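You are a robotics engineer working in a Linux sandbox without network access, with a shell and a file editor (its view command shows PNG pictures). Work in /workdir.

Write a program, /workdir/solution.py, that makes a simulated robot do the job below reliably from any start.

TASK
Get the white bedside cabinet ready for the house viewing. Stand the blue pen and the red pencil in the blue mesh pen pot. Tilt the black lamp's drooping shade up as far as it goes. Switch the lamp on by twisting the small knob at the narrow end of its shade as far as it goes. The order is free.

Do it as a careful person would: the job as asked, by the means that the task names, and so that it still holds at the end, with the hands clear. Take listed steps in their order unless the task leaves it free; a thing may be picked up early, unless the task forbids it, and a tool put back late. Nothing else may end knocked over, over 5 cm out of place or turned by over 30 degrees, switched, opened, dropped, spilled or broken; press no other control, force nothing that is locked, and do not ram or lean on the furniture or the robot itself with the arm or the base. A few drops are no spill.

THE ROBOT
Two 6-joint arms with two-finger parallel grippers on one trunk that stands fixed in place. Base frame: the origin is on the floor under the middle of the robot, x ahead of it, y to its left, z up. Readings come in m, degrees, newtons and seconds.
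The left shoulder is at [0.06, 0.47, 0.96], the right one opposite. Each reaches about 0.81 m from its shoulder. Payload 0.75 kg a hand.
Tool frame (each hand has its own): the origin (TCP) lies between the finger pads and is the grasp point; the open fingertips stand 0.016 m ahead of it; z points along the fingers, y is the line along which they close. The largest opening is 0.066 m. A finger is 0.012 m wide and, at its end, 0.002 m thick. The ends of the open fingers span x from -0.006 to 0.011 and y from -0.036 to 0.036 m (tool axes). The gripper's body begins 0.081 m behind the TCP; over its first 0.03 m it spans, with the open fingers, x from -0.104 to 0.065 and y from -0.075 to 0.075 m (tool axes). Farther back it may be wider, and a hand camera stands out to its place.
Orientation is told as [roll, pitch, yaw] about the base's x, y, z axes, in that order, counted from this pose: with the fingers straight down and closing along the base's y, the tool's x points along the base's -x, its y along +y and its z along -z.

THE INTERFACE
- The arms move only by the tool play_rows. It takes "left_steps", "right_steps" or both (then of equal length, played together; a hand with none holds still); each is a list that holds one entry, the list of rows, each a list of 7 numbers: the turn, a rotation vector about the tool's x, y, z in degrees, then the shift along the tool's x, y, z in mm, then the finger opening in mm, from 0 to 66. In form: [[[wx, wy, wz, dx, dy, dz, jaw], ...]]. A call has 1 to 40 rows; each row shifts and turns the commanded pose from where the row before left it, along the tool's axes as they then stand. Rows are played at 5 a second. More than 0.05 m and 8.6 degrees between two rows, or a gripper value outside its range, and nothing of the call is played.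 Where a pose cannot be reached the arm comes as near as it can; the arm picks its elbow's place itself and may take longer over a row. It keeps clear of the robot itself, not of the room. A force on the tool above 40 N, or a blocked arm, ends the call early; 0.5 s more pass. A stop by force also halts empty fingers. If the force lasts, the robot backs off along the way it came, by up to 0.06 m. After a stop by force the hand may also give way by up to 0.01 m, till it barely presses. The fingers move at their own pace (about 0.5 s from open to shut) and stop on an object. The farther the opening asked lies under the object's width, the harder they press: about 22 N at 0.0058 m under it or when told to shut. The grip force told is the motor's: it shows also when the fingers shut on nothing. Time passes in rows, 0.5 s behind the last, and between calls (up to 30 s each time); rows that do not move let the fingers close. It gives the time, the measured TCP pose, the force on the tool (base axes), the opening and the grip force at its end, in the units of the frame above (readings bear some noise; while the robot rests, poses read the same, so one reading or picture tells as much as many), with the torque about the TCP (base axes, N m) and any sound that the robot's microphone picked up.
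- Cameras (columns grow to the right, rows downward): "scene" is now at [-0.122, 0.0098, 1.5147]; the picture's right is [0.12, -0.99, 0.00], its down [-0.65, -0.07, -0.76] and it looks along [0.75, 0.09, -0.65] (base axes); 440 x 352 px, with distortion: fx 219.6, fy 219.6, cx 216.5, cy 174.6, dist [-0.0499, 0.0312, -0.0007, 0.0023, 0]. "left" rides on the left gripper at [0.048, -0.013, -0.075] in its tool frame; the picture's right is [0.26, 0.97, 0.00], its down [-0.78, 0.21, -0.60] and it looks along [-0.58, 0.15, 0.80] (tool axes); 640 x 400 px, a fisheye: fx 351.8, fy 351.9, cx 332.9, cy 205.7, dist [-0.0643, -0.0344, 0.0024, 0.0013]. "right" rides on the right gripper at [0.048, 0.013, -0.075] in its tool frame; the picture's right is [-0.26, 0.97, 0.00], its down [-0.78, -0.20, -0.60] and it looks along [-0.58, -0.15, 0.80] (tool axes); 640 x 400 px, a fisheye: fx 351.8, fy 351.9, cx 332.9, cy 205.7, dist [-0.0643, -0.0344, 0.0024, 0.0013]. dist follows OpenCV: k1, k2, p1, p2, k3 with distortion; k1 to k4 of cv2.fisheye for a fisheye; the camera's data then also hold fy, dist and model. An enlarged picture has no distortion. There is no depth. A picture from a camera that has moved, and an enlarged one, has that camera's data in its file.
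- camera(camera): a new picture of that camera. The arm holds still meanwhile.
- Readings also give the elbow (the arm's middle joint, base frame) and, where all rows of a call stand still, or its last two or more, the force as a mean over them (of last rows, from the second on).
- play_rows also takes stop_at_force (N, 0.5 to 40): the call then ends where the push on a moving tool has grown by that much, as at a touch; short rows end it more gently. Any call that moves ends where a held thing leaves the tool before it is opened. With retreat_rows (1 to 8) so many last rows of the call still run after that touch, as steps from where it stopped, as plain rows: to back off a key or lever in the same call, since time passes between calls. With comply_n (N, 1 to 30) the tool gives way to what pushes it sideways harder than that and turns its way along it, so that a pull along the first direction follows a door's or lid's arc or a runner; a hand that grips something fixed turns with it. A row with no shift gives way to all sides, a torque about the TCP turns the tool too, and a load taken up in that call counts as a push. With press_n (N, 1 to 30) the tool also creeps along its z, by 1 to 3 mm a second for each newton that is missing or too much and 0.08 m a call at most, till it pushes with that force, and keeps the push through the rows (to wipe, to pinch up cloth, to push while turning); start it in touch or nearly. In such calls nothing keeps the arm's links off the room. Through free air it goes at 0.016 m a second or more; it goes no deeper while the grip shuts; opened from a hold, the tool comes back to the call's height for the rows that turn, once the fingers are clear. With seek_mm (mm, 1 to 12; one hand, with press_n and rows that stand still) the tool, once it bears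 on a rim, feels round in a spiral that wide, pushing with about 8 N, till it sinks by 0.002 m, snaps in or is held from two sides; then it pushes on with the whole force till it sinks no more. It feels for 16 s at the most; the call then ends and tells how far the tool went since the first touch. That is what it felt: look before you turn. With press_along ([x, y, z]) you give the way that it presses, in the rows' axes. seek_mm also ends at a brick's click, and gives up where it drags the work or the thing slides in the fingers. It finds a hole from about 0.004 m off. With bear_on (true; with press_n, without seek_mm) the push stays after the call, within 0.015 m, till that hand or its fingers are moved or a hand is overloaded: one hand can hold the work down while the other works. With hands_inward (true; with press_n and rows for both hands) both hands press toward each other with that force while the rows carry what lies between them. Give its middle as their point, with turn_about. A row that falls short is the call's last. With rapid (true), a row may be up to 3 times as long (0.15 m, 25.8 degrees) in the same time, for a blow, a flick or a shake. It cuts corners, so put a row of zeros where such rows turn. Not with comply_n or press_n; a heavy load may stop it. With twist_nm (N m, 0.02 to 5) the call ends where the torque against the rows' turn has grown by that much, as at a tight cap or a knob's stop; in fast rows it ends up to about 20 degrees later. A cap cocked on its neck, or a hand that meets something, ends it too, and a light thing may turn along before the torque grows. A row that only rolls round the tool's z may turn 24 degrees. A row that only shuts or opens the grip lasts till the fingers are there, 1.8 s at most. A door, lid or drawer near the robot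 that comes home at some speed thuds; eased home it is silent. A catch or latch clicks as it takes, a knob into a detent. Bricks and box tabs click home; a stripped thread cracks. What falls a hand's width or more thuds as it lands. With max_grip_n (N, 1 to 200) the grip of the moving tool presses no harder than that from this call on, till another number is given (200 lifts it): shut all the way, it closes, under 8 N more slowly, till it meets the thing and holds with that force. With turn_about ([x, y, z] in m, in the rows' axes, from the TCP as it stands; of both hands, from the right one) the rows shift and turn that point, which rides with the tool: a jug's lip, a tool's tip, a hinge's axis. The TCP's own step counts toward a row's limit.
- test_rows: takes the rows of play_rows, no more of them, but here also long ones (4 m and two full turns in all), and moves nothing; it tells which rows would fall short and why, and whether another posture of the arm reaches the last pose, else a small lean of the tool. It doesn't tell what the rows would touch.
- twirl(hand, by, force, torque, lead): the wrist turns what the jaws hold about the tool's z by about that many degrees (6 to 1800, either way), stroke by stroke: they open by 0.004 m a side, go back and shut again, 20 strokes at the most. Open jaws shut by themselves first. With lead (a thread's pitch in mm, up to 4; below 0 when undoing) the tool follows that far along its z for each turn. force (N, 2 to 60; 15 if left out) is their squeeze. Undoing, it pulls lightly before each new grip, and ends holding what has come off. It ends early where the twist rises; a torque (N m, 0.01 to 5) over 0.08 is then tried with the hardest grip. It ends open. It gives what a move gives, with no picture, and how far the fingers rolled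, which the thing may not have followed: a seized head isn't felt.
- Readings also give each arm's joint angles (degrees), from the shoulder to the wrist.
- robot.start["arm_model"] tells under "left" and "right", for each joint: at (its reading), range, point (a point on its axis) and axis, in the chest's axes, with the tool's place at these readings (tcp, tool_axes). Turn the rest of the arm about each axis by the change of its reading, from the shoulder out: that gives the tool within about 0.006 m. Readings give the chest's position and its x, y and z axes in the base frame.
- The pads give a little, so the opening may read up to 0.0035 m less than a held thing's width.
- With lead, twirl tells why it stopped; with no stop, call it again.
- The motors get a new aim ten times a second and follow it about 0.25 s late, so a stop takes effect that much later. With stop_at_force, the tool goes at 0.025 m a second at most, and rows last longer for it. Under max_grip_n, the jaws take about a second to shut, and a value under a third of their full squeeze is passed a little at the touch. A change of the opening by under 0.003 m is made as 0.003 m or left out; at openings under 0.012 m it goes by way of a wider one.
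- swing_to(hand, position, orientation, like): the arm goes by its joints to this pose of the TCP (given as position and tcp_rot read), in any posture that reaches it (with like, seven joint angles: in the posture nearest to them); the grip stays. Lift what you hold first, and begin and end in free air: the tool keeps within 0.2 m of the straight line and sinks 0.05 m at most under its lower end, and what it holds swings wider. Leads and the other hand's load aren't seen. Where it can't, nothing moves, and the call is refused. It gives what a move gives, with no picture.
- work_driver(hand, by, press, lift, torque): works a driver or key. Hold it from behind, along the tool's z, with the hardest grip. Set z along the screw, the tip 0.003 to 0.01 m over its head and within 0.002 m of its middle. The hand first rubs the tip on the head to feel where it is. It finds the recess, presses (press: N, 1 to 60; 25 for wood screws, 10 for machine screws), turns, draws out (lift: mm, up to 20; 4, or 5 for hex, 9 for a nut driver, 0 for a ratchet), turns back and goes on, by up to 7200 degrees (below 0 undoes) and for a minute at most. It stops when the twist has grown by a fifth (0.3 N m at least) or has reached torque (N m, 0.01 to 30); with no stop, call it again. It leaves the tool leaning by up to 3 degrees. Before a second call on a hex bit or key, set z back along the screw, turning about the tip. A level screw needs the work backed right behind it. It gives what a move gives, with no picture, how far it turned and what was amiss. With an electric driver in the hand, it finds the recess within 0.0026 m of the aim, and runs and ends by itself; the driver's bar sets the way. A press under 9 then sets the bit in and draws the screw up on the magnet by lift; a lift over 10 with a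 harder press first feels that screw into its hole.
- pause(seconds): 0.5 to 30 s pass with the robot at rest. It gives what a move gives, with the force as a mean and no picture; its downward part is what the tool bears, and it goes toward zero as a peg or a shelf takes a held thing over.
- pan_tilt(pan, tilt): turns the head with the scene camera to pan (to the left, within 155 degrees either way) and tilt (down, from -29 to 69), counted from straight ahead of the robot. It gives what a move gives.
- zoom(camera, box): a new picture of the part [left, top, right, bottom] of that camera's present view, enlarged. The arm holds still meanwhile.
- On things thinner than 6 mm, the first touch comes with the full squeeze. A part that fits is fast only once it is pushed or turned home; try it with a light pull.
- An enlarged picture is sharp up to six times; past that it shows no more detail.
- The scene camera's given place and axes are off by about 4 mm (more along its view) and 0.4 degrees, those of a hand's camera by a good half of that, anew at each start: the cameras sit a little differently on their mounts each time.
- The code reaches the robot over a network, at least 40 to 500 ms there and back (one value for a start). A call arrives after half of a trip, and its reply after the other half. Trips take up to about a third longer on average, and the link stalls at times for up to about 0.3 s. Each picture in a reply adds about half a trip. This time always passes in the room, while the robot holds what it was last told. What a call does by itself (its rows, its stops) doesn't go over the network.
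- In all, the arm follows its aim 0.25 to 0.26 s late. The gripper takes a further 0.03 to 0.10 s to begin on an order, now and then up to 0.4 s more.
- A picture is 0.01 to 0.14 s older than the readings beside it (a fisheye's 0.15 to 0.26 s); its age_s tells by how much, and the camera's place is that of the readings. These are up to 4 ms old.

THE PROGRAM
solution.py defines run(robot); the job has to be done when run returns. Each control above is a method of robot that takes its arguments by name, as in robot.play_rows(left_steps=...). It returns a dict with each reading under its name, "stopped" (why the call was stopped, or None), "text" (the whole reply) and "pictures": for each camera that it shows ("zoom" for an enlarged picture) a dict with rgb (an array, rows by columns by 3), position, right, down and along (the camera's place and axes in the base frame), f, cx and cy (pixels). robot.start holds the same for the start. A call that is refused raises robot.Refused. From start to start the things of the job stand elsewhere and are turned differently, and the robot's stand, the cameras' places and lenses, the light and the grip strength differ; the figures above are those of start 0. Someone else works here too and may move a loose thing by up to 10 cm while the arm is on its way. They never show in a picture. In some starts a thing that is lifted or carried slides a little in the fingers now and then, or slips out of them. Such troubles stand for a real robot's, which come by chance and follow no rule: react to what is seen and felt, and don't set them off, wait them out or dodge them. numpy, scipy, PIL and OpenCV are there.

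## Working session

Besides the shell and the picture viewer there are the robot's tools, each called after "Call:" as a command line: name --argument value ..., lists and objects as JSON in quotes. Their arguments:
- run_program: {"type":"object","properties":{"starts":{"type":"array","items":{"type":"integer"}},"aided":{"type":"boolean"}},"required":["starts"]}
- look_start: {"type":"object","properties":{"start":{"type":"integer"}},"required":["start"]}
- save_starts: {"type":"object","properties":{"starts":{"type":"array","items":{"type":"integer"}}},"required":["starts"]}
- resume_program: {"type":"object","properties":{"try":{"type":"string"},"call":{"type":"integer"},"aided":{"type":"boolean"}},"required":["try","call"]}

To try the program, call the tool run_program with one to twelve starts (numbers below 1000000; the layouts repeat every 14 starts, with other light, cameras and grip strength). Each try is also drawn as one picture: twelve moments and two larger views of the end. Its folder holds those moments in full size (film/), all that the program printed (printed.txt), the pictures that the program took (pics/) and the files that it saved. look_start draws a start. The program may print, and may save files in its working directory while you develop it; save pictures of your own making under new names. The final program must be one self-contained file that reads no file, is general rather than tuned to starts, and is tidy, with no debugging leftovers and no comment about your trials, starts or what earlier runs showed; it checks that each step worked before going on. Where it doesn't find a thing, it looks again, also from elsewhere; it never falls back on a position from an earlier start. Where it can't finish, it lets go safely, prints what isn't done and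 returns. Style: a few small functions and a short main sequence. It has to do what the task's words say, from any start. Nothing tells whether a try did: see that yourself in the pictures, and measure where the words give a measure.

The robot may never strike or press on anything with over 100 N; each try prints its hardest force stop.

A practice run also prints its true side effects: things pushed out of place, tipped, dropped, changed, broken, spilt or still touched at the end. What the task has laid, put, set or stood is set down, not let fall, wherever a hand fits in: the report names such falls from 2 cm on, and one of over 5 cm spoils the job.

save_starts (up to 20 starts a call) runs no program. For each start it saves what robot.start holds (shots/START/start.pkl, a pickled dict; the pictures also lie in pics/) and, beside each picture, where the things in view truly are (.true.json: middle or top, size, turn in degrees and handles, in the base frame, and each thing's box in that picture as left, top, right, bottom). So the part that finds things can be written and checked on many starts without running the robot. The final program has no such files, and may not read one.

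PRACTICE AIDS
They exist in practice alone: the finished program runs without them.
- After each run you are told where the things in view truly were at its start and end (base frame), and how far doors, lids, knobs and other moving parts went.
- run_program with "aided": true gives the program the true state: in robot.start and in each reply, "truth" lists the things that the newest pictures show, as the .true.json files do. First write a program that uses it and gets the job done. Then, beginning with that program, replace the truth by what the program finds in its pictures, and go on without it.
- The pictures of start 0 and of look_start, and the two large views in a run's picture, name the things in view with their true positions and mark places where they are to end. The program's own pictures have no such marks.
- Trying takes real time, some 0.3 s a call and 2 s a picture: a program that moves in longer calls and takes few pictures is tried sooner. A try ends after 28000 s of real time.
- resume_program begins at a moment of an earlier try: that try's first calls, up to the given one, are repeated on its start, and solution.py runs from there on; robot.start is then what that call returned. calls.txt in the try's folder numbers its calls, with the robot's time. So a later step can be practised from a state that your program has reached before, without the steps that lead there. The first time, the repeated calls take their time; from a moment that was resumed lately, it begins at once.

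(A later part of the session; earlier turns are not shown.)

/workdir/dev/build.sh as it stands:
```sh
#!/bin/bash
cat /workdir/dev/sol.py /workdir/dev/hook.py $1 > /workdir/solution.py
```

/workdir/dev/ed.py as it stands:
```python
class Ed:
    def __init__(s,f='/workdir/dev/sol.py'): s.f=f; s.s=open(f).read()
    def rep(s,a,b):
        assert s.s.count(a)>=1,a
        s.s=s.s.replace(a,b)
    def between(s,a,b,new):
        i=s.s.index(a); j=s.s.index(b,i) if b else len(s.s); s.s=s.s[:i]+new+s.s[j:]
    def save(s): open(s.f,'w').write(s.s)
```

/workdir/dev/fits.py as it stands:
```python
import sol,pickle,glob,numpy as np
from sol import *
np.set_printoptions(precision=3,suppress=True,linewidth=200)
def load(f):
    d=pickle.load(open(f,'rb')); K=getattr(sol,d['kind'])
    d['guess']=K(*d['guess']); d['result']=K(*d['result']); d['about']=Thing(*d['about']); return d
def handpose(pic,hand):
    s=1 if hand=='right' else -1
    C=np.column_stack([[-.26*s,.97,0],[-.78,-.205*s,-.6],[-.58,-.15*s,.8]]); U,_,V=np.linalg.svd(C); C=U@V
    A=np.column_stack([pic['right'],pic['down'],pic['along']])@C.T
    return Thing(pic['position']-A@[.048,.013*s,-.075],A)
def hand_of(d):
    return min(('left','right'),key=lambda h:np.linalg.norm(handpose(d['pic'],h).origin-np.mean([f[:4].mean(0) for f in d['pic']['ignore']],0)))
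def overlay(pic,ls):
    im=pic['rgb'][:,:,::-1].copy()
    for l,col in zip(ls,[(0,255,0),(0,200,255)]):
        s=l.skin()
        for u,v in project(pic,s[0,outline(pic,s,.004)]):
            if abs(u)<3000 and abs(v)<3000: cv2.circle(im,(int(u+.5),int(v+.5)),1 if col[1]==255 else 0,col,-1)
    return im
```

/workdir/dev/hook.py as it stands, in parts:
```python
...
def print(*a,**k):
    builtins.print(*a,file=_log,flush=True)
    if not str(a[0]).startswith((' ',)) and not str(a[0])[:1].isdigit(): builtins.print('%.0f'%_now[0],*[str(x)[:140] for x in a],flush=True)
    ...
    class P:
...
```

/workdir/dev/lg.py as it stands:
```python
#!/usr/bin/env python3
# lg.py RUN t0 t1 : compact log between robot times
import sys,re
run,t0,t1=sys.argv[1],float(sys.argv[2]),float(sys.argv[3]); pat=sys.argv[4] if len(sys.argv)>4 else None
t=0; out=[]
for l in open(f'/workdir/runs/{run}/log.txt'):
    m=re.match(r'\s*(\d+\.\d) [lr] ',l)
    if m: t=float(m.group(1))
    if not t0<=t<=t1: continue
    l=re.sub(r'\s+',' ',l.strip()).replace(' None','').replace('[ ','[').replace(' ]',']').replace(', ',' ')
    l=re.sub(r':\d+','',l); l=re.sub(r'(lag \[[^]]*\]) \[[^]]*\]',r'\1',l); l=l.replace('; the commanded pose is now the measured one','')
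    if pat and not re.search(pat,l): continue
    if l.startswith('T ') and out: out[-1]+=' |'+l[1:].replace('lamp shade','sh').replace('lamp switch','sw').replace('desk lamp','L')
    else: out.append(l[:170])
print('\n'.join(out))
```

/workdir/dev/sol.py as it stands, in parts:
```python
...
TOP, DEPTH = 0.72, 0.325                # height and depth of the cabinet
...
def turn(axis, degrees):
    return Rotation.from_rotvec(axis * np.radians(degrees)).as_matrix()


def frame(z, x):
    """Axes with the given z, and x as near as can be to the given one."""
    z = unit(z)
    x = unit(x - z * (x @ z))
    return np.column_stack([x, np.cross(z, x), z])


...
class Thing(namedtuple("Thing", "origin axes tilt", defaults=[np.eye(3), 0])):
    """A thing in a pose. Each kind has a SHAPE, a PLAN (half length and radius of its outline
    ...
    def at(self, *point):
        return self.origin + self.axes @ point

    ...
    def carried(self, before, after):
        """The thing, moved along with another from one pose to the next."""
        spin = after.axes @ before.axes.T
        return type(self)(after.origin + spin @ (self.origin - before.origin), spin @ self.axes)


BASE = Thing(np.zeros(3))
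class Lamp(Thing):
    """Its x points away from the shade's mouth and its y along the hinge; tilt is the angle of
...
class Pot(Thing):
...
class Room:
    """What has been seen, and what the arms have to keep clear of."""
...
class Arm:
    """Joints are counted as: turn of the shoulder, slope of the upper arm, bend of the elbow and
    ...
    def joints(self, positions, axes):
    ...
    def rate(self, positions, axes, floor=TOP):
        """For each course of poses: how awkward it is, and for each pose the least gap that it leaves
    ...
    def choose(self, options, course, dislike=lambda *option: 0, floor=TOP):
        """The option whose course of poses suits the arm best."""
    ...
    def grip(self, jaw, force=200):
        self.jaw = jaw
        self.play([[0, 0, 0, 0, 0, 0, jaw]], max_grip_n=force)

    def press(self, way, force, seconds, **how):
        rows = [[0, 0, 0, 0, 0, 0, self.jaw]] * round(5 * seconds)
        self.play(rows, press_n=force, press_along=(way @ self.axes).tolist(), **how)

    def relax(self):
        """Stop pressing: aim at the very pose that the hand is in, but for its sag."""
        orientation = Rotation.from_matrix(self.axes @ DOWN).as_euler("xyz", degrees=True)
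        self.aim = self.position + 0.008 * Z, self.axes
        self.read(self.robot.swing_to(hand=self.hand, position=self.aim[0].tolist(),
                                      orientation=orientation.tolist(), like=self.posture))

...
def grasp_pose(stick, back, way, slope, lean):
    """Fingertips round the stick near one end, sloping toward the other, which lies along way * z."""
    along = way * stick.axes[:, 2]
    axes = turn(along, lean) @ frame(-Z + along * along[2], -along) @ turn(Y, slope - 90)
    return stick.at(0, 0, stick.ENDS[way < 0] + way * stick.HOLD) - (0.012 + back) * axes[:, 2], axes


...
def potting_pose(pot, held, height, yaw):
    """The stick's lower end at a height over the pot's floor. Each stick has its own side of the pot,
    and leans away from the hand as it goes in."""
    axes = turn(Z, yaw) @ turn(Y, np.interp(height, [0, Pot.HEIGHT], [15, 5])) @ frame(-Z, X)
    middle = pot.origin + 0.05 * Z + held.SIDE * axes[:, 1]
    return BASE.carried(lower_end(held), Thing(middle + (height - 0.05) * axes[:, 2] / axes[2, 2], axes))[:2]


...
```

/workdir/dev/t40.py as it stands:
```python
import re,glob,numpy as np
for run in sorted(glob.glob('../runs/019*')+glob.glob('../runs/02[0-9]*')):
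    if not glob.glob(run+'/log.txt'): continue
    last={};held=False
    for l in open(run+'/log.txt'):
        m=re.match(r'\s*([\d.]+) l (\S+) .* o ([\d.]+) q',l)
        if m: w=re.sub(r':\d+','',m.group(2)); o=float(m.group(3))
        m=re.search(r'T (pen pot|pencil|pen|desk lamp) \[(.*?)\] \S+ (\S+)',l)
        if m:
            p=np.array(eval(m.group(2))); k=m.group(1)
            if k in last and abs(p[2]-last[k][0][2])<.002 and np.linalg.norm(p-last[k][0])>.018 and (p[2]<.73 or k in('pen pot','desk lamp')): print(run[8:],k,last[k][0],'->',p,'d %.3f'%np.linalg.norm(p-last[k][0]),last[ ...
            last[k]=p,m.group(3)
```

Call:
run_program --starts '[129,130,131,132,134,135]' --aided true

```text
start 129: the program ran to its end; ended at 580 s after 412 calls; force stops 0; side effects: none; picture: runs/026_start129/film.png
truly, at the start (base frame, m): pen middle [0.314, 0.139, 0.725], turned 37.0 degrees; pen pot middle [0.398, 0.305, 0.769], turned -179.0 degrees; pencil middle [0.535, 0.112, 0.724], turned -65.0 degrees; lamp shade middle [0.447, -0.001, 0.986], turned to -28.0 degrees (shut -30.0, open 35.0); lamp switch middle [0.454, -0.053, 1.063], turned to -0.0 degrees (shut 0.0, open 90.0)
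truly, at the end (base frame, m): pen middle [0.4, 0.301, 0.783], turned -59.0 degrees; pen pot middle [0.398, 0.305, 0.769], turned -179.0 degrees; pencil middle [0.415, 0.297, 0.797], turned 113.0 degrees; lamp shade middle [0.466, 0.003, 1.047], turned to 35.0 degrees (shut -30.0, open 35.0)
truly, parts that move: lamp shade turns from -30 (shut) to 35 (open) degrees: -28 at the start, -28.3 to 35 on the way, 35 at the end; lamp switch turns from 0 (shut) to 90 (open) degrees: -0 at the start, -0 to 90 on the way, 90 at the end; cabinet left door turns from 0 (shut) to 105 (open) degrees: 0 at the start, 0 to 0 on the way, 0 at the end; tide pools book cover turns from 0 (shut) to 180 (open) degrees: -0 at the start, -0 to -0 on the way, -0 at the end; cabinet right door turns from 0 (shut) to 105 (open) degrees: 0 at the start, 0 to 0 on the way, 0 at the end
148 standing the pen in the pot: injected drop
340 standing the pencil in the pot: injected drop
580 All done.

start 130: the program ran to its end; ended at 573 s after 430 calls; force stops 0; side effects: none; picture: runs/026_start130/film.png
truly, at the start (base frame, m): pen middle [0.316, 0.212, 0.725], turned -139.0 degrees; pen pot middle [0.544, 0.207, 0.769], turned -84.0 degrees; pencil middle [0.354, 0.067, 0.724], turned 19.0 degrees; lamp shade middle [0.447, -0.001, 0.986], turned to -28.0 degrees (shut -30.0, open 35.0); lamp switch middle [0.454, -0.053, 1.063], turned to -0.0 degrees (shut 0.0, open 90.0); desk lamp middle [0.46, -0.095, 0.871], turned -82.0 degrees
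truly, at the end (base frame, m): pen middle [0.544, 0.199, 0.783], turned 140.0 degrees; pen pot middle [0.544, 0.207, 0.769], turned -84.0 degrees; pencil middle [0.562, 0.202, 0.796], turned 128.0 degrees; lamp shade middle [0.469, 0.0, 1.047], turned to 34.9 degrees (shut -30.0, open 35.0)
truly, parts that move: lamp shade turns from -30 (shut) to 35 (open) degrees: -28 at the start, -28.3 to 35 on the way, 34.9 at the end; lamp switch turns from 0 (shut) to 90 (open) degrees: -0 at the start, -0 to 90 on the way, 90 at the end; cabinet left door turns from 0 (shut) to 105 (open) degrees: 0 at the start, 0 to 0 on the way, 0 at the end; tide pools book cover turns from 0 (shut) to 180 (open) degrees: -0 at the start, -0 to -0 on the way, -0 at the end; cabinet right door turns from 0 (shut) to 105 (open) degrees: 0 at the start, 0 to 0 on the way, 0 at the end
120 standing the pen in the pot: the left hand does not see the pen where it was
206 standing the pen in the pot: injected drop
362 standing the pencil in the pot: injected drop
573 All done.

start 131: the program ran to its end; ended at 979 s after 644 calls; force stops 0; side effects: none; picture: runs/026_start131/film.png
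truly, at the start (base frame, m): pen middle [0.34, 0.121, 0.725], turned 119.0 degrees; pen pot middle [0.408, 0.267, 0.769], turned 179.0 degrees; pencil middle [0.557, 0.085, 0.724], turned 108.0 degrees; lamp shade middle [0.447, -0.001, 0.986], turned to -28.0 degrees (shut -30.0, open 35.0); lamp switch middle [0.454, -0.053, 1.063], turned to -0.0 degrees (shut 0.0, open 90.0); desk lamp middle [0.46, -0.095, 0.871], turned -82.0 degrees
truly, at the end (base frame, m): pen middle [0.415, 0.295, 0.783], turned -52.0 degrees; pen pot middle [0.409, 0.299, 0.769], turned -167.0 degrees; pencil middle [0.483, 0.193, 0.724], turned 154.0 degrees; lamp shade middle [0.467, -0.003, 1.047], turned to 35.0 degrees (shut -30.0, open 35.0)
truly, parts that move: lamp shade turns from -30 (shut) to 35 (open) degrees: -28 at the start, -28.3 to 35 on the way, 35 at the end; lamp switch turns from 0 (shut) to 90 (open) degrees: -0 at the start, -0 to 90 on the way, 90 at the end; tide pools book cover turns from 0 (shut) to 180 (open) degrees: -0 at the start, -0 to -0 on the way, -0 at the end; cabinet left door turns from 0 (shut) to 105 (open) degrees: 0 at the start, 0 to 0 on the way, 0 at the end; cabinet right door turns from 0 (shut) to 105 (open) degrees: 0 at the start, 0 to 0 on the way, 0 at the end
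161 standing the pen in the pot: injected drop
336 standing the pencil in the pot: injected drop
400 standing the pencil in the pot: the fingers closed on nothing
471 standing the pencil in the pot: the fingers closed on nothing
541 standing the pencil in the pot: the fingers closed on nothing
723 standing the pencil in the pot: the fingers closed on nothing
793 standing the pencil in the pot: the fingers closed on nothing
865 standing the pencil in the pot: the fingers closed on nothing
934 standing the pencil in the pot: the fingers closed on nothing
979 Not done: standing the pencil in the pot

start 132: the program ran to its end; ended at 560 s after 353 calls; force stops 0; side effects: none; picture: runs/026_start132/film.png
truly, at the start (base frame, m): pen middle [0.332, 0.113, 0.725], turned -26.0 degrees; pen pot middle [0.374, 0.268, 0.769], turned 60.0 degrees; pencil middle [0.506, 0.122, 0.724], turned -3.0 degrees; lamp shade middle [0.447, -0.001, 0.986], turned to -28.0 degrees (shut -30.0, open 35.0); lamp switch middle [0.454, -0.053, 1.063], turned to -0.0 degrees (shut 0.0, open 90.0); desk lamp middle [0.46, -0.095, 0.871], turned -82.0 degrees
truly, at the end (base frame, m): pen middle [0.374, 0.262, 0.782], turned 86.0 degrees; pen pot middle [0.374, 0.267, 0.769], turned 60.0 degrees; pencil middle [0.387, 0.252, 0.796], turned 93.0 degrees; lamp shade middle [0.463, 0.001, 1.047], turned to 34.9 degrees (shut -30.0, open 35.0)
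truly, parts that move: lamp shade turns from -30 (shut) to 35 (open) degrees: -28 at the start, -28.3 to 35 on the way, 34.9 at the end; lamp switch turns from 0 (shut) to 90 (open) degrees: -0 at the start, -0 to 90 on the way, 90 at the end; tide pools book cover turns from 0 (shut) to 180 (open) degrees: -0 at the start, -0 to -0 on the way, -0 at the end; cabinet left door turns from 0 (shut) to 105 (open) degrees: 0 at the start, 0 to 0 on the way, 0 at the end; cabinet right door turns from 0 (shut) to 105 (open) degrees: 0 at the start, 0 to 0 on the way, 0 at the end
160 standing the pen in the pot: injected drop
219 standing the pencil in the pot: the left hand does not see the pencil where it was
306 standing the pencil in the pot: injected drop
560 All done.

start 134: the program ran to its end; ended at 593 s after 387 calls; force stops 0; side effects: none; picture: runs/026_start134/film.png
truly, at the start (base frame, m): pen middle [0.403, 0.232, 0.725], turned -26.0 degrees; pen pot middle [0.536, 0.256, 0.769], turned -15.0 degrees; pencil middle [0.582, 0.065, 0.724], turned 157.0 degrees; lamp shade middle [0.497, -0.001, 0.986], turned to -28.0 degrees (shut -30.0, open 35.0); lamp switch middle [0.504, -0.053, 1.063], turned to -0.0 degrees (shut 0.0, open 90.0)
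truly, at the end (base frame, m): pen middle [0.536, 0.251, 0.783], turned 105.0 degrees; pen pot middle [0.537, 0.255, 0.769], turned -15.0 degrees; pencil middle [0.55, 0.241, 0.797], turned -82.0 degrees; lamp shade middle [0.516, 0.003, 1.046], turned to 34.0 degrees (shut -30.0, open 35.0)
truly, parts that move: lamp shade turns from -30 (shut) to 35 (open) degrees: -28 at the start, -28.3 to 35 on the way, 34 at the end; lamp switch turns from 0 (shut) to 90 (open) degrees: -0 at the start, -0 to 90 on the way, 90 at the end; cabinet left door turns from 0 (shut) to 105 (open) degrees: 0 at the start, 0 to 0 on the way, 0 at the end; tide pools book cover turns from 0 (shut) to 180 (open) degrees: -0 at the start, -0 to -0 on the way, -0 at the end; cabinet right door turns from 0 (shut) to 105 (open) degrees: 0 at the start, 0 to 0 on the way, 0 at the end
157 standing the pen in the pot: injected drop
330 standing the pencil in the pot: injected drop
593 All done.

start 135: the program ran to its end; ended at 1701 s after 885 calls; force stops 0; side effects: pencil on the floor; pencil was dropped, not set down; picture: runs/026_start135/film.png
truly, at the start (base frame, m): pen middle [0.479, 0.152, 0.725], turned -19.0 degrees; pen pot middle [0.349, 0.292, 0.769], turned 41.0 degrees; pencil middle [0.334, 0.059, 0.724], turned 75.0 degrees; lamp shade middle [0.447, -0.001, 0.986], turned to -28.0 degrees (shut -30.0, open 35.0); lamp switch middle [0.454, -0.053, 1.063], turned to -0.0 degrees (shut 0.0, open 90.0); desk lamp middle [0.46, -0.095, 0.871], turned -82.0 degrees
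truly, at the end (base frame, m): pen middle [0.351, 0.287, 0.784], turned -60.0 degrees; pen pot middle [0.349, 0.292, 0.769], turned 41.0 degrees; pencil middle [0.297, 0.219, 0.004], turned 12.0 degrees; lamp shade middle [0.465, 0.0, 1.047], turned to 34.8 degrees (shut -30.0, open 35.0)
truly, parts that move: lamp shade turns from -30 (shut) to 35 (open) degrees: -28 at the start, -28.3 to 35 on the way, 34.8 at the end; lamp switch turns from 0 (shut) to 90 (open) degrees: -0 at the start, -0 to 90 on the way, 90 at the end; tide pools book cover turns from 0 (shut) to 180 (open) degrees: -0 at the start, -0 to -0 on the way, -0 at the end; cabinet left door turns from 0 (shut) to 105 (open) degrees: 0 at the start, 0 to 0 on the way, 0 at the end; cabinet right door turns from 0 (shut) to 105 (open) degrees: 0 at the start, 0 to 0 on the way, 0 at the end
186 standing the pen in the pot: injected drop
407 standing the pencil in the pot: injected drop
566 standing the pencil in the pot: the pencil was not found
708 standing the pencil in the pot: the pencil was not found
848 standing the pencil in the pot: the pencil was not found
1181 standing the pencil in the pot: the pencil was not found
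1323 standing the pencil in the pot: the pencil was not found
1465 standing the pencil in the pot: the pencil was not found
1609 standing the pencil in the pot: the pencil was not found
1700 Not done: standing the pencil in the pot
```

```bash
cd /workdir/dev; python3 lg.py 026_start131 330 472 "CHOOSE|FIT.*Penc|TOUCH|MISS|pick_up|touch_down|FAILED|pen pot|pencil \[" | cut -c1-210
```

```text
T pencil [0.485 0.175 0.86] 154.0 45 | pencil [0.484 0.177 0.724] 155.0 54
FIT 64 Pencil share 0.87 at [0.4788 0.1752 0.7235] moved mm [0.8 -0.8 -0.5] rot [0.2 0.4 -0.8] z [-0.908 0.419 0.008]
FIT 66 Pencil share 0.85 at [0.4788 0.1752 0.7234] moved mm [0.8 -0.8 -0.6] rot [0.2 0.5 -0.8] z [-0.908 0.419 0.01]
CHOOSE ((0.28 -0.24 0.97) 180) cost 0.0 gaps [0.09] joints [[42 6 117 44 30 -82]]
370.3 l grip<pick_up [0.2594 0.4207 1.1337] lag [-1.9 0.2 4.3] F [0.5 -0.8 -3.3] o 0.036 q [14 -28 102 0 105 14]
CHOOSE (-1 76 24) cost 6.0 gaps [0.023 0.029 0.02 0.008] joints [[-54 42 84 33 58 -45] [-52 46 84 35 53 -46] [-50 51 84 37 49 -48] [-48 55 83 40 45 -49]]
382.5 l grip<pick_up [0.3989 0.1566 0.8311] lag [1.9 -3. 6.] F [-0.1 1.7 3.4] o 0.066 q [54 31 95 -33 58 45]
FIT 72 Pencil share 1.00 at [0.4729 0.1746 0.7234] moved mm [-5.8 -0.7 -4.9] rot [-1.8 3.3 3.5] z [-0.93 0.365 0.05]
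384.5 l grip<pick_up [0.3988 0.1567 0.8311] lag [2. -3.1 6.] F [-5.3 8.9 1.5] o 0.036 q [54 31 95 -33 58 45]
FIT 73 Pencil share 1.00 at [0.4757 0.1773 0.7234] moved mm [2.8 2.7 -0.1] rot [-4. 0.2 -0.1] z [-0.929 0.369 0.027]
397.3 l press<touch_down [0.435 0.1876 0.7432] lag [1.2 0.3 3.9] F [-3.4 1.3 10.3] o 0.035 q [48 43 93 -36 49 48]
398.2 l relax<touch_down [0.4348 0.188 0.7435] lag [0.2 -0.4 7.7] F [5.1 -5.0 0.3] o 0.0356 q [48 43 93 -36 49 48]
TOUCH Pencil (-1 76 24) [-1.4 0.1 8.4]
FIT 74 Pencil share 0.89 at [0.4717 0.1772 0.7294] moved mm [-4. -0.1 -2.4] rot [-2.1 3.9 1.8] z [-0.937 0.342 0.078]
MISS [1.3 2.3 0.9]
400.0 l grip<pick_up [0.4328 0.1895 0.7426] lag [2.2 -1.9 8.6] F [2.0 -1.7 -0.9] o 0.0 q [48 43 93 -36 50 47]
FAILED: the fingers closed on nothing | pen pot [0.411 0.281 0.769] -172.0 0 | pencil [0.482 0.174 0.724] 155.0 0
FIT 78 Pencil share 0.90 at [0.4779 0.172 0.7237] moved mm [-0.1 0. -0.3] rot [0.1 0.3 -1.] z [-0.907 0.422 0.005]
FIT 80 Pencil share 0.90 at [0.4779 0.1721 0.7237] moved mm [-0.1 0.1 -0.3] rot [0.1 0.3 -1.] z [-0.907 0.422 0.005]
CHOOSE ((0.28 -0.24 0.97) 180) cost 0.0 gaps [0.091] joints [[42 6 117 45 30 -83]]
442.9 l grip<pick_up [0.2596 0.4207 1.1338] lag [-1.5 0.6 5.2] F [2.1 0.2 -0.9] o 0.0356 q [13 -27 102 0 105 13]
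CHOOSE (-1 76 16) cost 3.5 gaps [0.026 0.034 0.024 0.008] joints [[-50 38 88 26 51 -39] [-48 43 88 28 46 -40] [-46 48 87 30 42 -42] [-45 53 86 32 38 -43]]
454.0 l grip<pick_up [0.4033 0.1705 0.8357] lag [4.5 -3.4 8.] F [-8.6 10.5 0.5] o 0.0657 q [50 27 99 -26 51 39]
FIT 85 Pencil share 1.00 at [0.4738 0.1708 0.7253] moved mm [-4.1 -1.2 -3.4] rot [-0.5 2.7 2.9] z [-0.926 0.376 0.045]
455.9 l grip<pick_up [0.404 0.1701 0.836] lag [3.8 -3. 7.7] F [-6.1 5.0 2.7] o 0.0356 q [50 27 99 -26 51 39]
FIT 86 Pencil share 1.00 at [0.4752 0.1733 0.7253] moved mm [1.4 2.5 0.] rot [-2.2 0.2 0.4] z [-0.928 0.371 0.034]
468.6 l press<touch_down [0.434 0.1859 0.7425] lag [2.4 -0.5 7.4] F [-1.1 -0.3 9.4] o 0.035 q [45 41 95 -29 42 42]
469.6 l relax<touch_down [0.4337 0.1862 0.7426] lag [0.3 -0.3 7.9] F [4.7 -3.8 -0.4] o 0.0356 q [45 41 95 -29 43 42]
TOUCH Pencil (-1 76 16) [-2.7 0.8 4.7]
FIT 87 Pencil share 1.00 at [0.4735 0.1745 0.7287] moved mm [-1.7 1.2 -1.4] rot [-1.4 2.3 0.8] z [-0.931 0.36 0.063]
MISS [1.1 0.2 0.5]
471.4 l grip<pick_up [0.4319 0.1876 0.743] lag [2.1 -1.7 7.5] F [3.2 -2.3 1.1] o 0.0 q [45 41 96 -29 43 42] | pencil [0.484 0.178 0.724] 155.0 54
FAILED: the fingers closed on nothing
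```

```bash
cd /workdir/dev; cat > t44.py <<'E'
from fits import *
import sys,collections
st=pickle.load(open('../shots/0/start.pkl','rb'))
class Rb: start=st
room=Room(Rb); room.wall=0.612
room.lamp=Lamp(np.array([.473,-.094,TOP]),turn(Z,-89),Lamp.RAISED)
room.right.position=np.array([.3,-.18,.93]); room.right.axes=frame(np.array([.3,.6,-.5]),Z)
arm=room.left; arm.jaw=36
POTS=[(.538,.269),(.432,.329),(.516,.203),(.398,.305),(.544,.207),(.408,.267),(.374,.268),(.489,.134),(.486,.256),(.349,.292),(.495,.147),(.396,.275),(.562,.271),(.547,.213)]
def best(options,course,dislike,floor):
    o=arm.choose(options,course,dislike,floor); c=course(*o); P=np.array([p[0] for p in c]);A=np.array([p[1] for p in c])
    cost,g,_=arm.rate(P[None],A[None],floor); return o,cost[0],g.min(),arm.joints(P,A).round()
if sys.argv[1]=='pot':
  for x,y in POTS:
    room.pot=Pot(np.array([x,y,TOP])); row=[]
    for kind in (Pen,Pencil):
      for slope in (48,62,76,90):
        s=kind(np.array([.4,.1,TOP]),frame(X,Z)); held=s.carried(Thing(*grasp_pose(s,0,1,slope,0)),BASE)
        arm.jaw=0; arm.load=np.array([[*held.at(0,0,z),.008] for z in np.linspace(*held.ENDS,7)])
        try:
            o,c,g,j=best(itertools.product(range(-150,1,15)),lambda yaw:[potting_pose(room.pot,held,h,yaw) for h in (.15,.12,0)],lambda yaw:((yaw+90)/40)**2,TOP-.04)
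            row.append('%4d c%3.0f g%3.0f w%3.0f'%(o[0],c,g*1000,j[:,4].min()))
        except Failed as f: row.append('FAIL              ')
    print(x,y,' |'.join(row))
else:
  rng=np.random.default_rng(1); res=collections.defaultdict(list)
  while len(res['a'])<150:
    x,y=POTS[rng.integers(14)]; room.pot=Pot(np.array([x,y,TOP])); kind=(Pen,Pencil)[rng.integers(2)]
    s=kind(np.array([rng.uniform(.3,.58),rng.uniform(0,.34),TOP+.004]),frame(turn(Z,rng.uniform(0,360))@X,Z))
    pts=np.array([s.at(0,0,z) for z in np.linspace(*s.ENDS,15)])
    dp=np.linalg.norm((pts-room.pot.origin)[:,:2],axis=1).min()-.044
    if np.linalg.norm((pts-room.lamp.origin)[:,:2],axis=1).min()<.085 or pts[:,0].max()>.59 or dp<.005: continue
    for name,slopes,leans,w in (('a',(48,55,62,69,76),(0,-8,8,-16,16,-24,24),7),('b',(41,48,55,62,69,76,83,90),(0,-8,8,-16,16),5)):
        try:
            o,c,g,j=best(itertools.product((1,-1),slopes,leans),lambda *st:[grasp_pose(s,b,*st) for b in (.11,.07,.035,0)],lambda way,slope,lean:((slope-65)/12)**2+(lean/w)**2,TOP-.035)
            res[name].append((o[1],abs(o[2]),g,dp))
        except Failed as f: res[name].append((0,99,-1,dp))
  for k,v in res.items():
    v=np.array(v); print(k,'slopes',sorted(collections.Counter(v[:,0]).items()),'leans',sorted(collections.Counter(v[:,1]).items()),'gaps',np.sort(v[:,2])[:16], 'dp',v[np.argsort(v[:,2])[:16],3])
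E
python3 t44.py pot; python3 t44.py grasp | sed 's/np.float64//g'
```

```text
0.538 0.269  -60 c  7 g 15 w 34 | -60 c  8 g 15 w 34 | -60 c 10 g 15 w 45 | -60 c 16 g  4 w 61 | -45 c  8 g 12 w 28 | -45 c  8 g 12 w 22 | -60 c  8 g 13 w 45 | -60 c  9 g 13 w 59
0.432 0.329  -90 c  7 g 15 w 49 | -90 c  8 g 15 w 57 | -90 c 10 g 15 w 68 | -90 c 16 g  4 w 80 | -90 c  7 g 13 w 53 | -90 c  7 g 13 w 59 | -90 c  8 g 13 w 69 | -90 c  9 g 13 w 80
0.516 0.203  -75 c  8 g 15 w 40 | -75 c  8 g 15 w 40 | -75 c 10 g 15 w 50 | -75 c 17 g  4 w 63 | -60 c  8 g 13 w 34 | -60 c  7 g 13 w 29 | -60 c  8 g 13 w 39 | -60 c  9 g 13 w 56
0.398 0.305  -90 c  7 g 15 w 45 | -90 c  8 g 15 w 53 | -90 c 10 g 15 w 65 | -90 c 16 g  4 w 77 | -90 c  7 g 13 w 48 | -90 c  7 g 13 w 55 | -90 c  8 g 13 w 66 | -90 c  9 g 13 w 78
0.544 0.207  -60 c  8 g 15 w 33 | -60 c  8 g 15 w 29 | -60 c 10 g 15 w 39 | -60 c 16 g  4 w 56 | -45 c  9 g 12 w 28 | -45 c  9 g 12 w 17 | -45 c  8 g 12 w 28 | -60 c 10 g 13 w 54
0.408 0.267  -90 c  7 g 15 w 43 | -90 c  8 g 15 w 51 | -90 c 10 g 15 w 62 | -90 c 16 g  4 w 75 | -90 c  7 g 13 w 47 | -90 c  7 g 13 w 53 | -90 c  8 g 13 w 63 | -90 c  9 g 13 w 75
0.374 0.268  -90 c  7 g 15 w 40 | -90 c  8 g 15 w 49 | -90 c 10 g 15 w 61 | -90 c 16 g  4 w 75 | -90 c  7 g 13 w 44 | -90 c  7 g 13 w 51 | -90 c  8 g 13 w 62 | -90 c  9 g 13 w 75
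0.489 0.134  -90 c  8 g 15 w 47 | -90 c  8 g 15 w 48 | -90 c 10 g 15 w 55 | -90 c 17 g  4 w 67 | -75 c  8 g 12 w 41 | -75 c  8 g 12 w 37 | -75 c  8 g 12 w 44 | -75 c  9 g 12 w 57
0.486 0.256  -90 c  7 g 15 w 50 | -90 c  8 g 15 w 55 | -90 c 10 g 15 w 64 | -90 c 16 g  4 w 76 | -90 c  8 g 13 w 54 | -90 c  8 g 13 w 58 | -90 c  8 g 13 w 66 | -90 c  9 g 13 w 76
0.349 0.292  -90 c  7 g 15 w 40 | -90 c  8 g 15 w 50 | -90 c 10 g 15 w 62 | -90 c 16 g  4 w 76 | -90 c  7 g 13 w 44 | -90 c  7 g 13 w 52 | -90 c  8 g 13 w 63 | -90 c  9 g 13 w 76
0.495 0.147  -90 c  7 g 15 w 48 | -90 c  8 g 15 w 49 | -90 c 10 g 15 w 56 | -90 c 16 g  4 w 68 | -75 c  8 g 12 w 42 | -75 c  8 g 12 w 38 | -75 c  8 g 12 w 45 | -75 c  9 g 12 w 58
0.396 0.275  -90 c  7 g 15 w 42 | -90 c  8 g 15 w 51 | -90 c 10 g 15 w 62 | -90 c 16 g  4 w 76 | -90 c  7 g 13 w 46 | -90 c  7 g 13 w 53 | -90 c  8 g 13 w 63 | -90 c  9 g 13 w 76
0.562 0.271  -45 c  8 g 15 w 26 | -45 c  9 g 15 w 21 | -60 c 11 g 15 w 45 | -60 c 17 g  4 w 60 |   0 c 16 g 11 w 27 |   0 c 16 g 11 w 19 |   0 c 16 g 11 w 31 |   0 c 17 g 11 w 49
0.547 0.213  -60 c  8 g 15 w 33 | -60 c  8 g 15 w 29 | -60 c 10 g 15 w 40 | -60 c 16 g  4 w 56 | -45 c 10 g 12 w 29 | -45 c  9 g 12 w 18 | -45 c  9 g 12 w 29 | -60 c 11 g 13 w 54
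a slopes [((48.0), 1), ((55.0), 10), ((62.0), 61), ((69.0), 45), ((76.0), 33)] leans [((0.0), 120), ((8.0), 23), ((16.0), 5), ((24.0), 2)] gaps [-0.002  0.     0.002  0.002  0.003  0.004  0.004  0.006  0.007  0.007  0.009  0.01   0.01   0.011  0.012  0.014] dp [0.037 0.041 0.057 0.027 0.042 0.046 0.021 0.214 0.05  0.027 0.062 0.023 0.133 0.218 0.072 0.116]
b slopes [((41.0), 1), ((48.0), 1), ((55.0), 10), ((62.0), 58), ((69.0), 40), ((76.0), 23), ((83.0), 10), ((90.0), 7)] leans [((0.0), 138), ((8.0), 10), ((16.0), 2)] gaps [-0.008 -0.002  0.004  0.005  0.005  0.009  0.009  0.009  0.01   0.01   0.01   0.011  0.012  0.013  0.014  0.016] dp [0.021 0.027 0.033 0.05  0.08  0.041 0.062 0.037 0.023 0.027 0.133 0.218 0.072 0.057 0.116 0.142]
```

```bash
cd /workdir/dev; cat > e45.py <<'E'
from ed import Ed
e=Ed()
e.rep('itertools.product((1, -1), (48, 55, 62, 69, 76), (0, -8, 8, -16, 16, -24, 24))','itertools.product((1, -1), range(48, 91, 7), (0, -8, 8, -16, 16))')
e.rep('(lean / 7) ** 2','(lean / 5) ** 2')
e.rep('''    held = seen.carried(Thing(arm.position, arm.axes), BASE)
    arm.grip(0)
''','''    held = seen.carried(Thing(arm.position, arm.axes), BASE)
    arm.grip(16)                            # slanting fingers rise off the cabinet as they close
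    arm.press(-Z, 3, 3)
    print("   SINK", ((arm.position - arm.aim[0]) * 1000).round(1))
    arm.relax()
    arm.grip(0)
''')
e.save()
E
python3 e45.py; cat > inject3.py <<'E'

_ch2=Arm.choose; _k=[0]
def _force(self,options,course,*a,**k):
    options=list(options)
    if len(options[0])==3 and isinstance(options[0][0],int):
        _k[0]+=1
        if _k[0]==1: options=[o for o in options if o[1]==90 and o[2]==0]
        elif len(self.room.lifted)==1 and _k[0]<4: options=[o for o in options if abs(o[2])==16]
    return _ch2(self,options,course,*a,**k)
Arm.choose=_force
def switch_on(room): pass
def lamp_is_on(room): return True
E
./build.sh inject3.py
```

```text
(no output)
```

Call:
run_program --starts '[136,137,138,139,140]' --aided true

```text
start 136: the program ran to its end; ended at 510 s after 351 calls; force stops 0; side effects: none; picture: runs/027_start136/film.png
truly, at the start (base frame, m): pen middle [0.388, 0.162, 0.725], turned 79.0 degrees; pen pot middle [0.495, 0.147, 0.769], turned 153.0 degrees; pencil middle [0.303, 0.04, 0.724], turned 103.0 degrees; lamp shade middle [0.447, -0.001, 0.986], turned to -28.0 degrees (shut -30.0, open 35.0); lamp switch middle [0.454, -0.053, 1.063], turned to -0.0 degrees (shut 0.0, open 90.0); desk lamp middle [0.46, -0.095, 0.871], turned -82.0 degrees
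truly, at the end (base frame, m): pen middle [0.494, 0.146, 0.783], turned 90.0 degrees; pen pot middle [0.496, 0.15, 0.769], turned 155.0 degrees; pencil middle [0.502, 0.133, 0.796], turned -91.0 degrees; lamp shade middle [0.475, -0.001, 1.047], turned to 34.9 degrees (shut -30.0, open 35.0)
truly, parts that move: lamp shade turns from -30 (shut) to 35 (open) degrees: -28 at the start, -28.3 to 35 on the way, 34.9 at the end; lamp switch turns from 0 (shut) to 90 (open) degrees: -0 at the start, -0 to -0 on the way, 0 at the end; tide pools book cover turns from 0 (shut) to 180 (open) degrees: -0 at the start, -0 to -0 on the way, -0 at the end; cabinet left door turns from 0 (shut) to 105 (open) degrees: 0 at the start, 0 to 0 on the way, 0 at the end; cabinet right door turns from 0 (shut) to 105 (open) degrees: 0 at the start, 0 to 0 on the way, 0 at the end
261 standing the pencil in the pot: the left hand does not see the pencil where it was
326 standing the pencil in the pot: the left hand does not see the pencil where it was
508 All done.

start 137: the program ran to its end; ended at 455 s after 323 calls; force stops 0; side effects: none; picture: runs/027_start137/film.png
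truly, at the start (base frame, m): pen middle [0.309, 0.067, 0.725], turned 94.0 degrees; pen pot middle [0.396, 0.275, 0.769], turned 31.0 degrees; pencil middle [0.467, 0.096, 0.724], turned -66.0 degrees; lamp shade middle [0.447, -0.001, 0.986], turned to -28.0 degrees (shut -30.0, open 35.0); lamp switch middle [0.454, -0.053, 1.063], turned to -0.0 degrees (shut 0.0, open 90.0); desk lamp middle [0.46, -0.095, 0.871], turned -82.0 degrees
truly, at the end (base frame, m): pen middle [0.393, 0.269, 0.783], turned -64.0 degrees; pen pot middle [0.395, 0.275, 0.769], turned 31.0 degrees; pencil middle [0.409, 0.265, 0.796], turned 118.0 degrees; lamp shade middle [0.464, 0.002, 1.047], turned to 34.9 degrees (shut -30.0, open 35.0)
truly, parts that move: lamp shade turns from -30 (shut) to 35 (open) degrees: -28 at the start, -28.3 to 35 on the way, 34.9 at the end; lamp switch turns from 0 (shut) to 90 (open) degrees: -0 at the start, -0 to -0 on the way, 0 at the end; cabinet left door turns from 0 (shut) to 105 (open) degrees: 0 at the start, 0 to 0 on the way, 0 at the end; tide pools book cover turns from 0 (shut) to 180 (open) degrees: -0 at the start, -0 to -0 on the way, -0 at the end; cabinet right door turns from 0 (shut) to 105 (open) degrees: 0 at the start, 0 to 0 on the way, 0 at the end
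160 standing the pen in the pot: stopped in row 8 (left hand): the held thing left the tool; the commanded pose is now the measured one
205 standing the pen in the pot: the left hand does not see the pen where it was
434 All done.

start 138: the program ran to its end; ended at 480 s after 325 calls; force stops 0; side effects: none; picture: runs/027_start138/film.png
truly, at the start (base frame, m): pen middle [0.389, 0.158, 0.725], turned 89.0 degrees; pen pot middle [0.562, 0.271, 0.769], turned -159.0 degrees; pencil middle [0.335, 0.039, 0.724], turned 161.0 degrees; lamp shade middle [0.447, -0.001, 0.986], turned to -28.0 degrees (shut -30.0, open 35.0); lamp switch middle [0.454, -0.053, 1.063], turned to -0.0 degrees (shut 0.0, open 90.0); desk lamp middle [0.46, -0.095, 0.871], turned -82.0 degrees
truly, at the end (base frame, m): pen middle [0.551, 0.27, 0.784], turned -42.0 degrees; pen pot middle [0.547, 0.274, 0.769], turned -155.0 degrees; pencil middle [0.566, 0.269, 0.797], turned -46.0 degrees; lamp shade middle [0.467, 0.002, 1.047], turned to 34.9 degrees (shut -30.0, open 35.0)
truly, parts that move: lamp shade turns from -30 (shut) to 35 (open) degrees: -28 at the start, -28.3 to 35 on the way, 34.9 at the end; lamp switch turns from 0 (shut) to 90 (open) degrees: -0 at the start, -0 to -0 on the way, 0 at the end; cabinet left door turns from 0 (shut) to 105 (open) degrees: 0 at the start, 0 to 0 on the way, 0 at the end; tide pools book cover turns from 0 (shut) to 180 (open) degrees: -0 at the start, -0 to -0 on the way, -0 at the end; cabinet right door turns from 0 (shut) to 105 (open) degrees: 0 at the start, 0 to 0 on the way, 0 at the end
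307 standing the pencil in the pot: it is not seen in the hand
455 All done.

start 139: the program ran to its end; ended at 431 s after 277 calls; force stops 0; side effects: none; picture: runs/027_start139/film.png
truly, at the start (base frame, m): pen middle [0.421, 0.257, 0.725], turned -130.0 degrees; pen pot middle [0.547, 0.213, 0.769], turned 128.0 degrees; pencil middle [0.333, 0.079, 0.724], turned 23.0 degrees; lamp shade middle [0.447, -0.001, 0.986], turned to -28.0 degrees (shut -30.0, open 35.0)
truly, at the end (base frame, m): pen middle [0.549, 0.208, 0.783], turned -41.0 degrees; pen pot middle [0.547, 0.215, 0.769], turned 134.0 degrees; pencil middle [0.564, 0.21, 0.796], turned 133.0 degrees; lamp shade middle [0.477, 0.001, 1.047], turned to 34.9 degrees (shut -30.0, open 35.0)
truly, parts that move: lamp shade turns from -30 (shut) to 35 (open) degrees: -28 at the start, -28.3 to 35 on the way, 34.9 at the end; lamp switch turns from 0 (shut) to 90 (open) degrees: -0 at the start, -0 to -0 on the way, 0 at the end; cabinet left door turns from 0 (shut) to 105 (open) degrees: 0 at the start, 0 to 0 on the way, 0 at the end; tide pools book cover turns from 0 (shut) to 180 (open) degrees: -0 at the start, -0 to -0 on the way, -0 at the end; cabinet right door turns from 0 (shut) to 105 (open) degrees: 0 at the start, 0 to 0 on the way, 0 at the end
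252 standing the pencil in the pot: the left hand does not see the pencil where it was
399 All done.

start 140: the program ran to its end; ended at 322 s after 236 calls; force stops 0; side effects: none; picture: runs/027_start140/film.png
truly, at the start (base frame, m): pen middle [0.35, 0.306, 0.725], turned -23.0 degrees; pen pot middle [0.538, 0.269, 0.769], turned 44.0 degrees; pencil middle [0.438, 0.101, 0.724], turned -16.0 degrees; lamp shade middle [0.447, -0.001, 0.986], turned to -28.0 degrees (shut -30.0, open 35.0)
truly, at the end (base frame, m): pen middle [0.537, 0.264, 0.783], turned 113.0 degrees; pen pot middle [0.538, 0.271, 0.769], turned 45.0 degrees; pencil middle [0.548, 0.259, 0.795], turned 111.0 degrees; lamp shade middle [0.462, 0.001, 1.047], turned to 34.9 degrees (shut -30.0, open 35.0)
truly, parts that move: lamp shade turns from -30 (shut) to 35 (open) degrees: -28 at the start, -28.3 to 35 on the way, 34.9 at the end; lamp switch turns from 0 (shut) to 90 (open) degrees: -0 at the start, -0 to -0 on the way, 0 at the end; cabinet left door turns from 0 (shut) to 105 (open) degrees: 0 at the start, 0 to 0 on the way, 0 at the end; tide pools book cover turns from 0 (shut) to 180 (open) degrees: -0 at the start, -0 to -0 on the way, -0 at the end; cabinet right door turns from 0 (shut) to 105 (open) degrees: 0 at the start, 0 to 0 on the way, 0 at the end
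301 All done.
```

```bash
cd /workdir/dev; python3 t40.py | grep 027; for r in 136 137 138 139 140; do echo == $r; python3 lg.py 027_start$r 90 600 "TOUCH|MISS|FAILED|press<pick_up|relax<touch_down|grip<pick_up.* o 0.0(0|1[0-4])" | sed -E 's/ lag.* o / o /; s/ q \[[^]]*\]//' | cut -c1-130; done
```

```text
027_start137 pen [0.302 0.082 0.724] -> [0.338 0.035 0.724] d 0.059 95.0 94.0 move<pick_up
027_start138 pen pot [0.566 0.277 0.769] -> [0.548 0.274 0.769] d 0.018 -160.0 -155.0 travel<let_go
027_start139 pencil [0.333 0.079 0.724] -> [0.41  0.084 0.724] d 0.077 23.0 23.0 move<pick_up
== 136
143.9 l relax<touch_down [0.3802 0.1164 0.7396] o 0.0358
TOUCH Pen (1 90 0) [4.2 -4.4 -1.8]
MISS [7.4 4. 1.]
149.0 l press<pick_up [0.3802 0.1167 0.7392] o 0.0166
150.8 l grip<pick_up [0.3781 0.1181 0.7391] o 0.0109
249.7 l relax<touch_down [0.3062 0.0804 0.7476] o 0.0355
TOUCH Pencil (-1 62 -16) [1. -1.3 8.1]
MISS [10. 0.5 5.2]
261.4 l relax<touch_down [0.3031 0.0902 0.7477] o 0.0355
TOUCH Pencil (-1 62 -16) [1.2 -0.7 0.]
FAILED: the left hand does not see the pencil where it was
326.1 l relax<touch_down [0.3052 0.0813 0.7474] o 0.0355
TOUCH Pencil (-1 62 -16) [0.1 -0.5 8.2]
FAILED: the left hand does not see the pencil where it was
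390.4 l relax<touch_down [0.2899 0.0748 0.743] o 0.0358
TOUCH Pencil (-1 76 0) [0. -0.1 2.]
MISS [3.2 1.3 0.9]
395.6 l press<pick_up [0.2901 0.0753 0.7424] o 0.016
397.4 l grip<pick_up [0.2885 0.0773 0.7423] o 0.0058
== 137
138.7 l relax<touch_down [0.2996 0.1015 0.7376] o 0.036
TOUCH Pen (-1 90 0) [-3.7 4.3 -3.]
MISS [10.5 4.3 0.4]
150.5 l relax<touch_down [0.3044 0.0906 0.7377] o 0.036
TOUCH Pen (-1 90 0) [-0.4 -0.8 0.1]
MISS [6.3 0.2 0.2]
155.6 l press<pick_up [0.3043 0.0917 0.7376] o 0.0162
157.3 l grip<pick_up [0.3029 0.0947 0.7375] o 0.0082
FAILED: stopped in row 8 (left hand): the held thing left the tool
FAILED: the left hand does not see the pen where it was
268.6 l relax<touch_down [0.3498 0.0449 0.7461] o 0.036
TOUCH Pen (-1 62 -16) [-0.7 -1.6 8.8]
MISS [8.2 1.6 4.6]
281.0 l relax<touch_down [0.3571 0.0483 0.7455] o 0.036
TOUCH Pen (-1 62 -16) [6.5 -6.1 -0.7]
MISS [5.5 5.3 0.8]
286.0 l press<pick_up [0.3555 0.0507 0.7429] o 0.0152
287.8 l grip<pick_up [0.3546 0.0516 0.7433] o 0.0082
377.5 l relax<touch_down [0.4541 0.1241 0.7399] o 0.0357
TOUCH Pencil (1 69 0) [0.9 -2. 1.]
MISS [2.9 0.2 1.1]
382.6 l press<pick_up [0.4483 0.1214 0.7395] o 0.0166
384.4 l grip<pick_up [0.446 0.121 0.7396] o 0.0054
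== 138
144.8 l relax<touch_down [0.3862 0.2019 0.736] o 0.0361
TOUCH Pen (-1 90 0) [-2.2 2.6 -4.9]
MISS [9. 2.9 0.9]
156.2 l relax<touch_down [0.3946 0.1869 0.7363] o 0.0359
TOUCH Pen (-1 90 0) [5.5 -5.9 0.2]
MISS [10.4 5.4 0.5]
168.5 l relax<touch_down [0.3933 0.1939 0.7362] o 0.0359
TOUCH Pen (-1 90 0) [4.2 -3.3 -0.]
MISS [1.6 4.7 0.2]
173.6 l press<pick_up [0.3934 0.1946 0.7357] o 0.0164
175.4 l grip<pick_up [0.3909 0.1964 0.7358] o 0.0083
283.0 l relax<touch_down [0.2967 0.0645 0.7391] o 0.0354
TOUCH Pencil (-1 83 -16) [0.8 -1.5 0.4]
MISS [0.9 0.5 0.2]
288.4 l press<pick_up [0.2958 0.0653 0.7363] o 0.0156
290.2 l grip<pick_up [0.2952 0.0667 0.736] o 0.0055
FAILED: it is not seen in the hand
389.5 l relax<touch_down [0.2979 0.0628 0.7357] o 0.0356
TOUCH Pencil (-1 76 0) [2. -1.1 -3.3]
MISS [0.1 0.1 0.]
394.6 l press<pick_up [0.2968 0.0643 0.735] o 0.0164
396.6 l grip<pick_up [0.2975 0.0684 0.7351] o 0.006
== 139
145.4 l relax<touch_down [0.4008 0.2323 0.7367] o 0.0365
TOUCH Pen (-1 90 0) [-0.5 0.5 -4.7]
MISS [3.5 0.3 0.3]
151.1 l press<pick_up [0.3998 0.2329 0.7364] o 0.0155
153.2 l grip<pick_up [0.3968 0.2348 0.7367] o 0.0082
FAILED: the left hand does not see the pencil where it was
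334.4 l relax<touch_down [0.3819 0.0598 0.7436] o 0.0361
TOUCH Pencil (1 62 16) [2.6 -6.5 7.8]
MISS [5.1 2.9 0.]
340.1 l press<pick_up [0.3798 0.0615 0.7408] o 0.0155
342.2 l grip<pick_up [0.3785 0.0638 0.741] o 0.0059
== 140
124.3 l relax<touch_down [0.3146 0.3249 0.7373] o 0.036
TOUCH Pen (1 90 0) [-4.5 3.2 -4.1]
MISS [5. 1.3 0.8]
129.2 l press<pick_up [0.3145 0.3253 0.7367] o 0.0161
130.9 l grip<pick_up [0.3108 0.3269 0.7374] o 0.0108
230.4 l relax<touch_down [0.4095 0.1055 0.7442] o 0.0355
TOUCH Pencil (1 62 16) [2.8 -2.2 7.8]
MISS [8.4 1.9 4.6]
241.8 l relax<touch_down [0.404 0.0985 0.7438] o 0.0355
TOUCH Pencil (1 62 16) [4.2 -8.2 -0.3]
MISS [6. 6. 0.6]
246.9 l press<pick_up [0.402 0.1006 0.7411] o 0.0146
248.6 l grip<pick_up [0.4013 0.1022 0.741] o 0.0055
```

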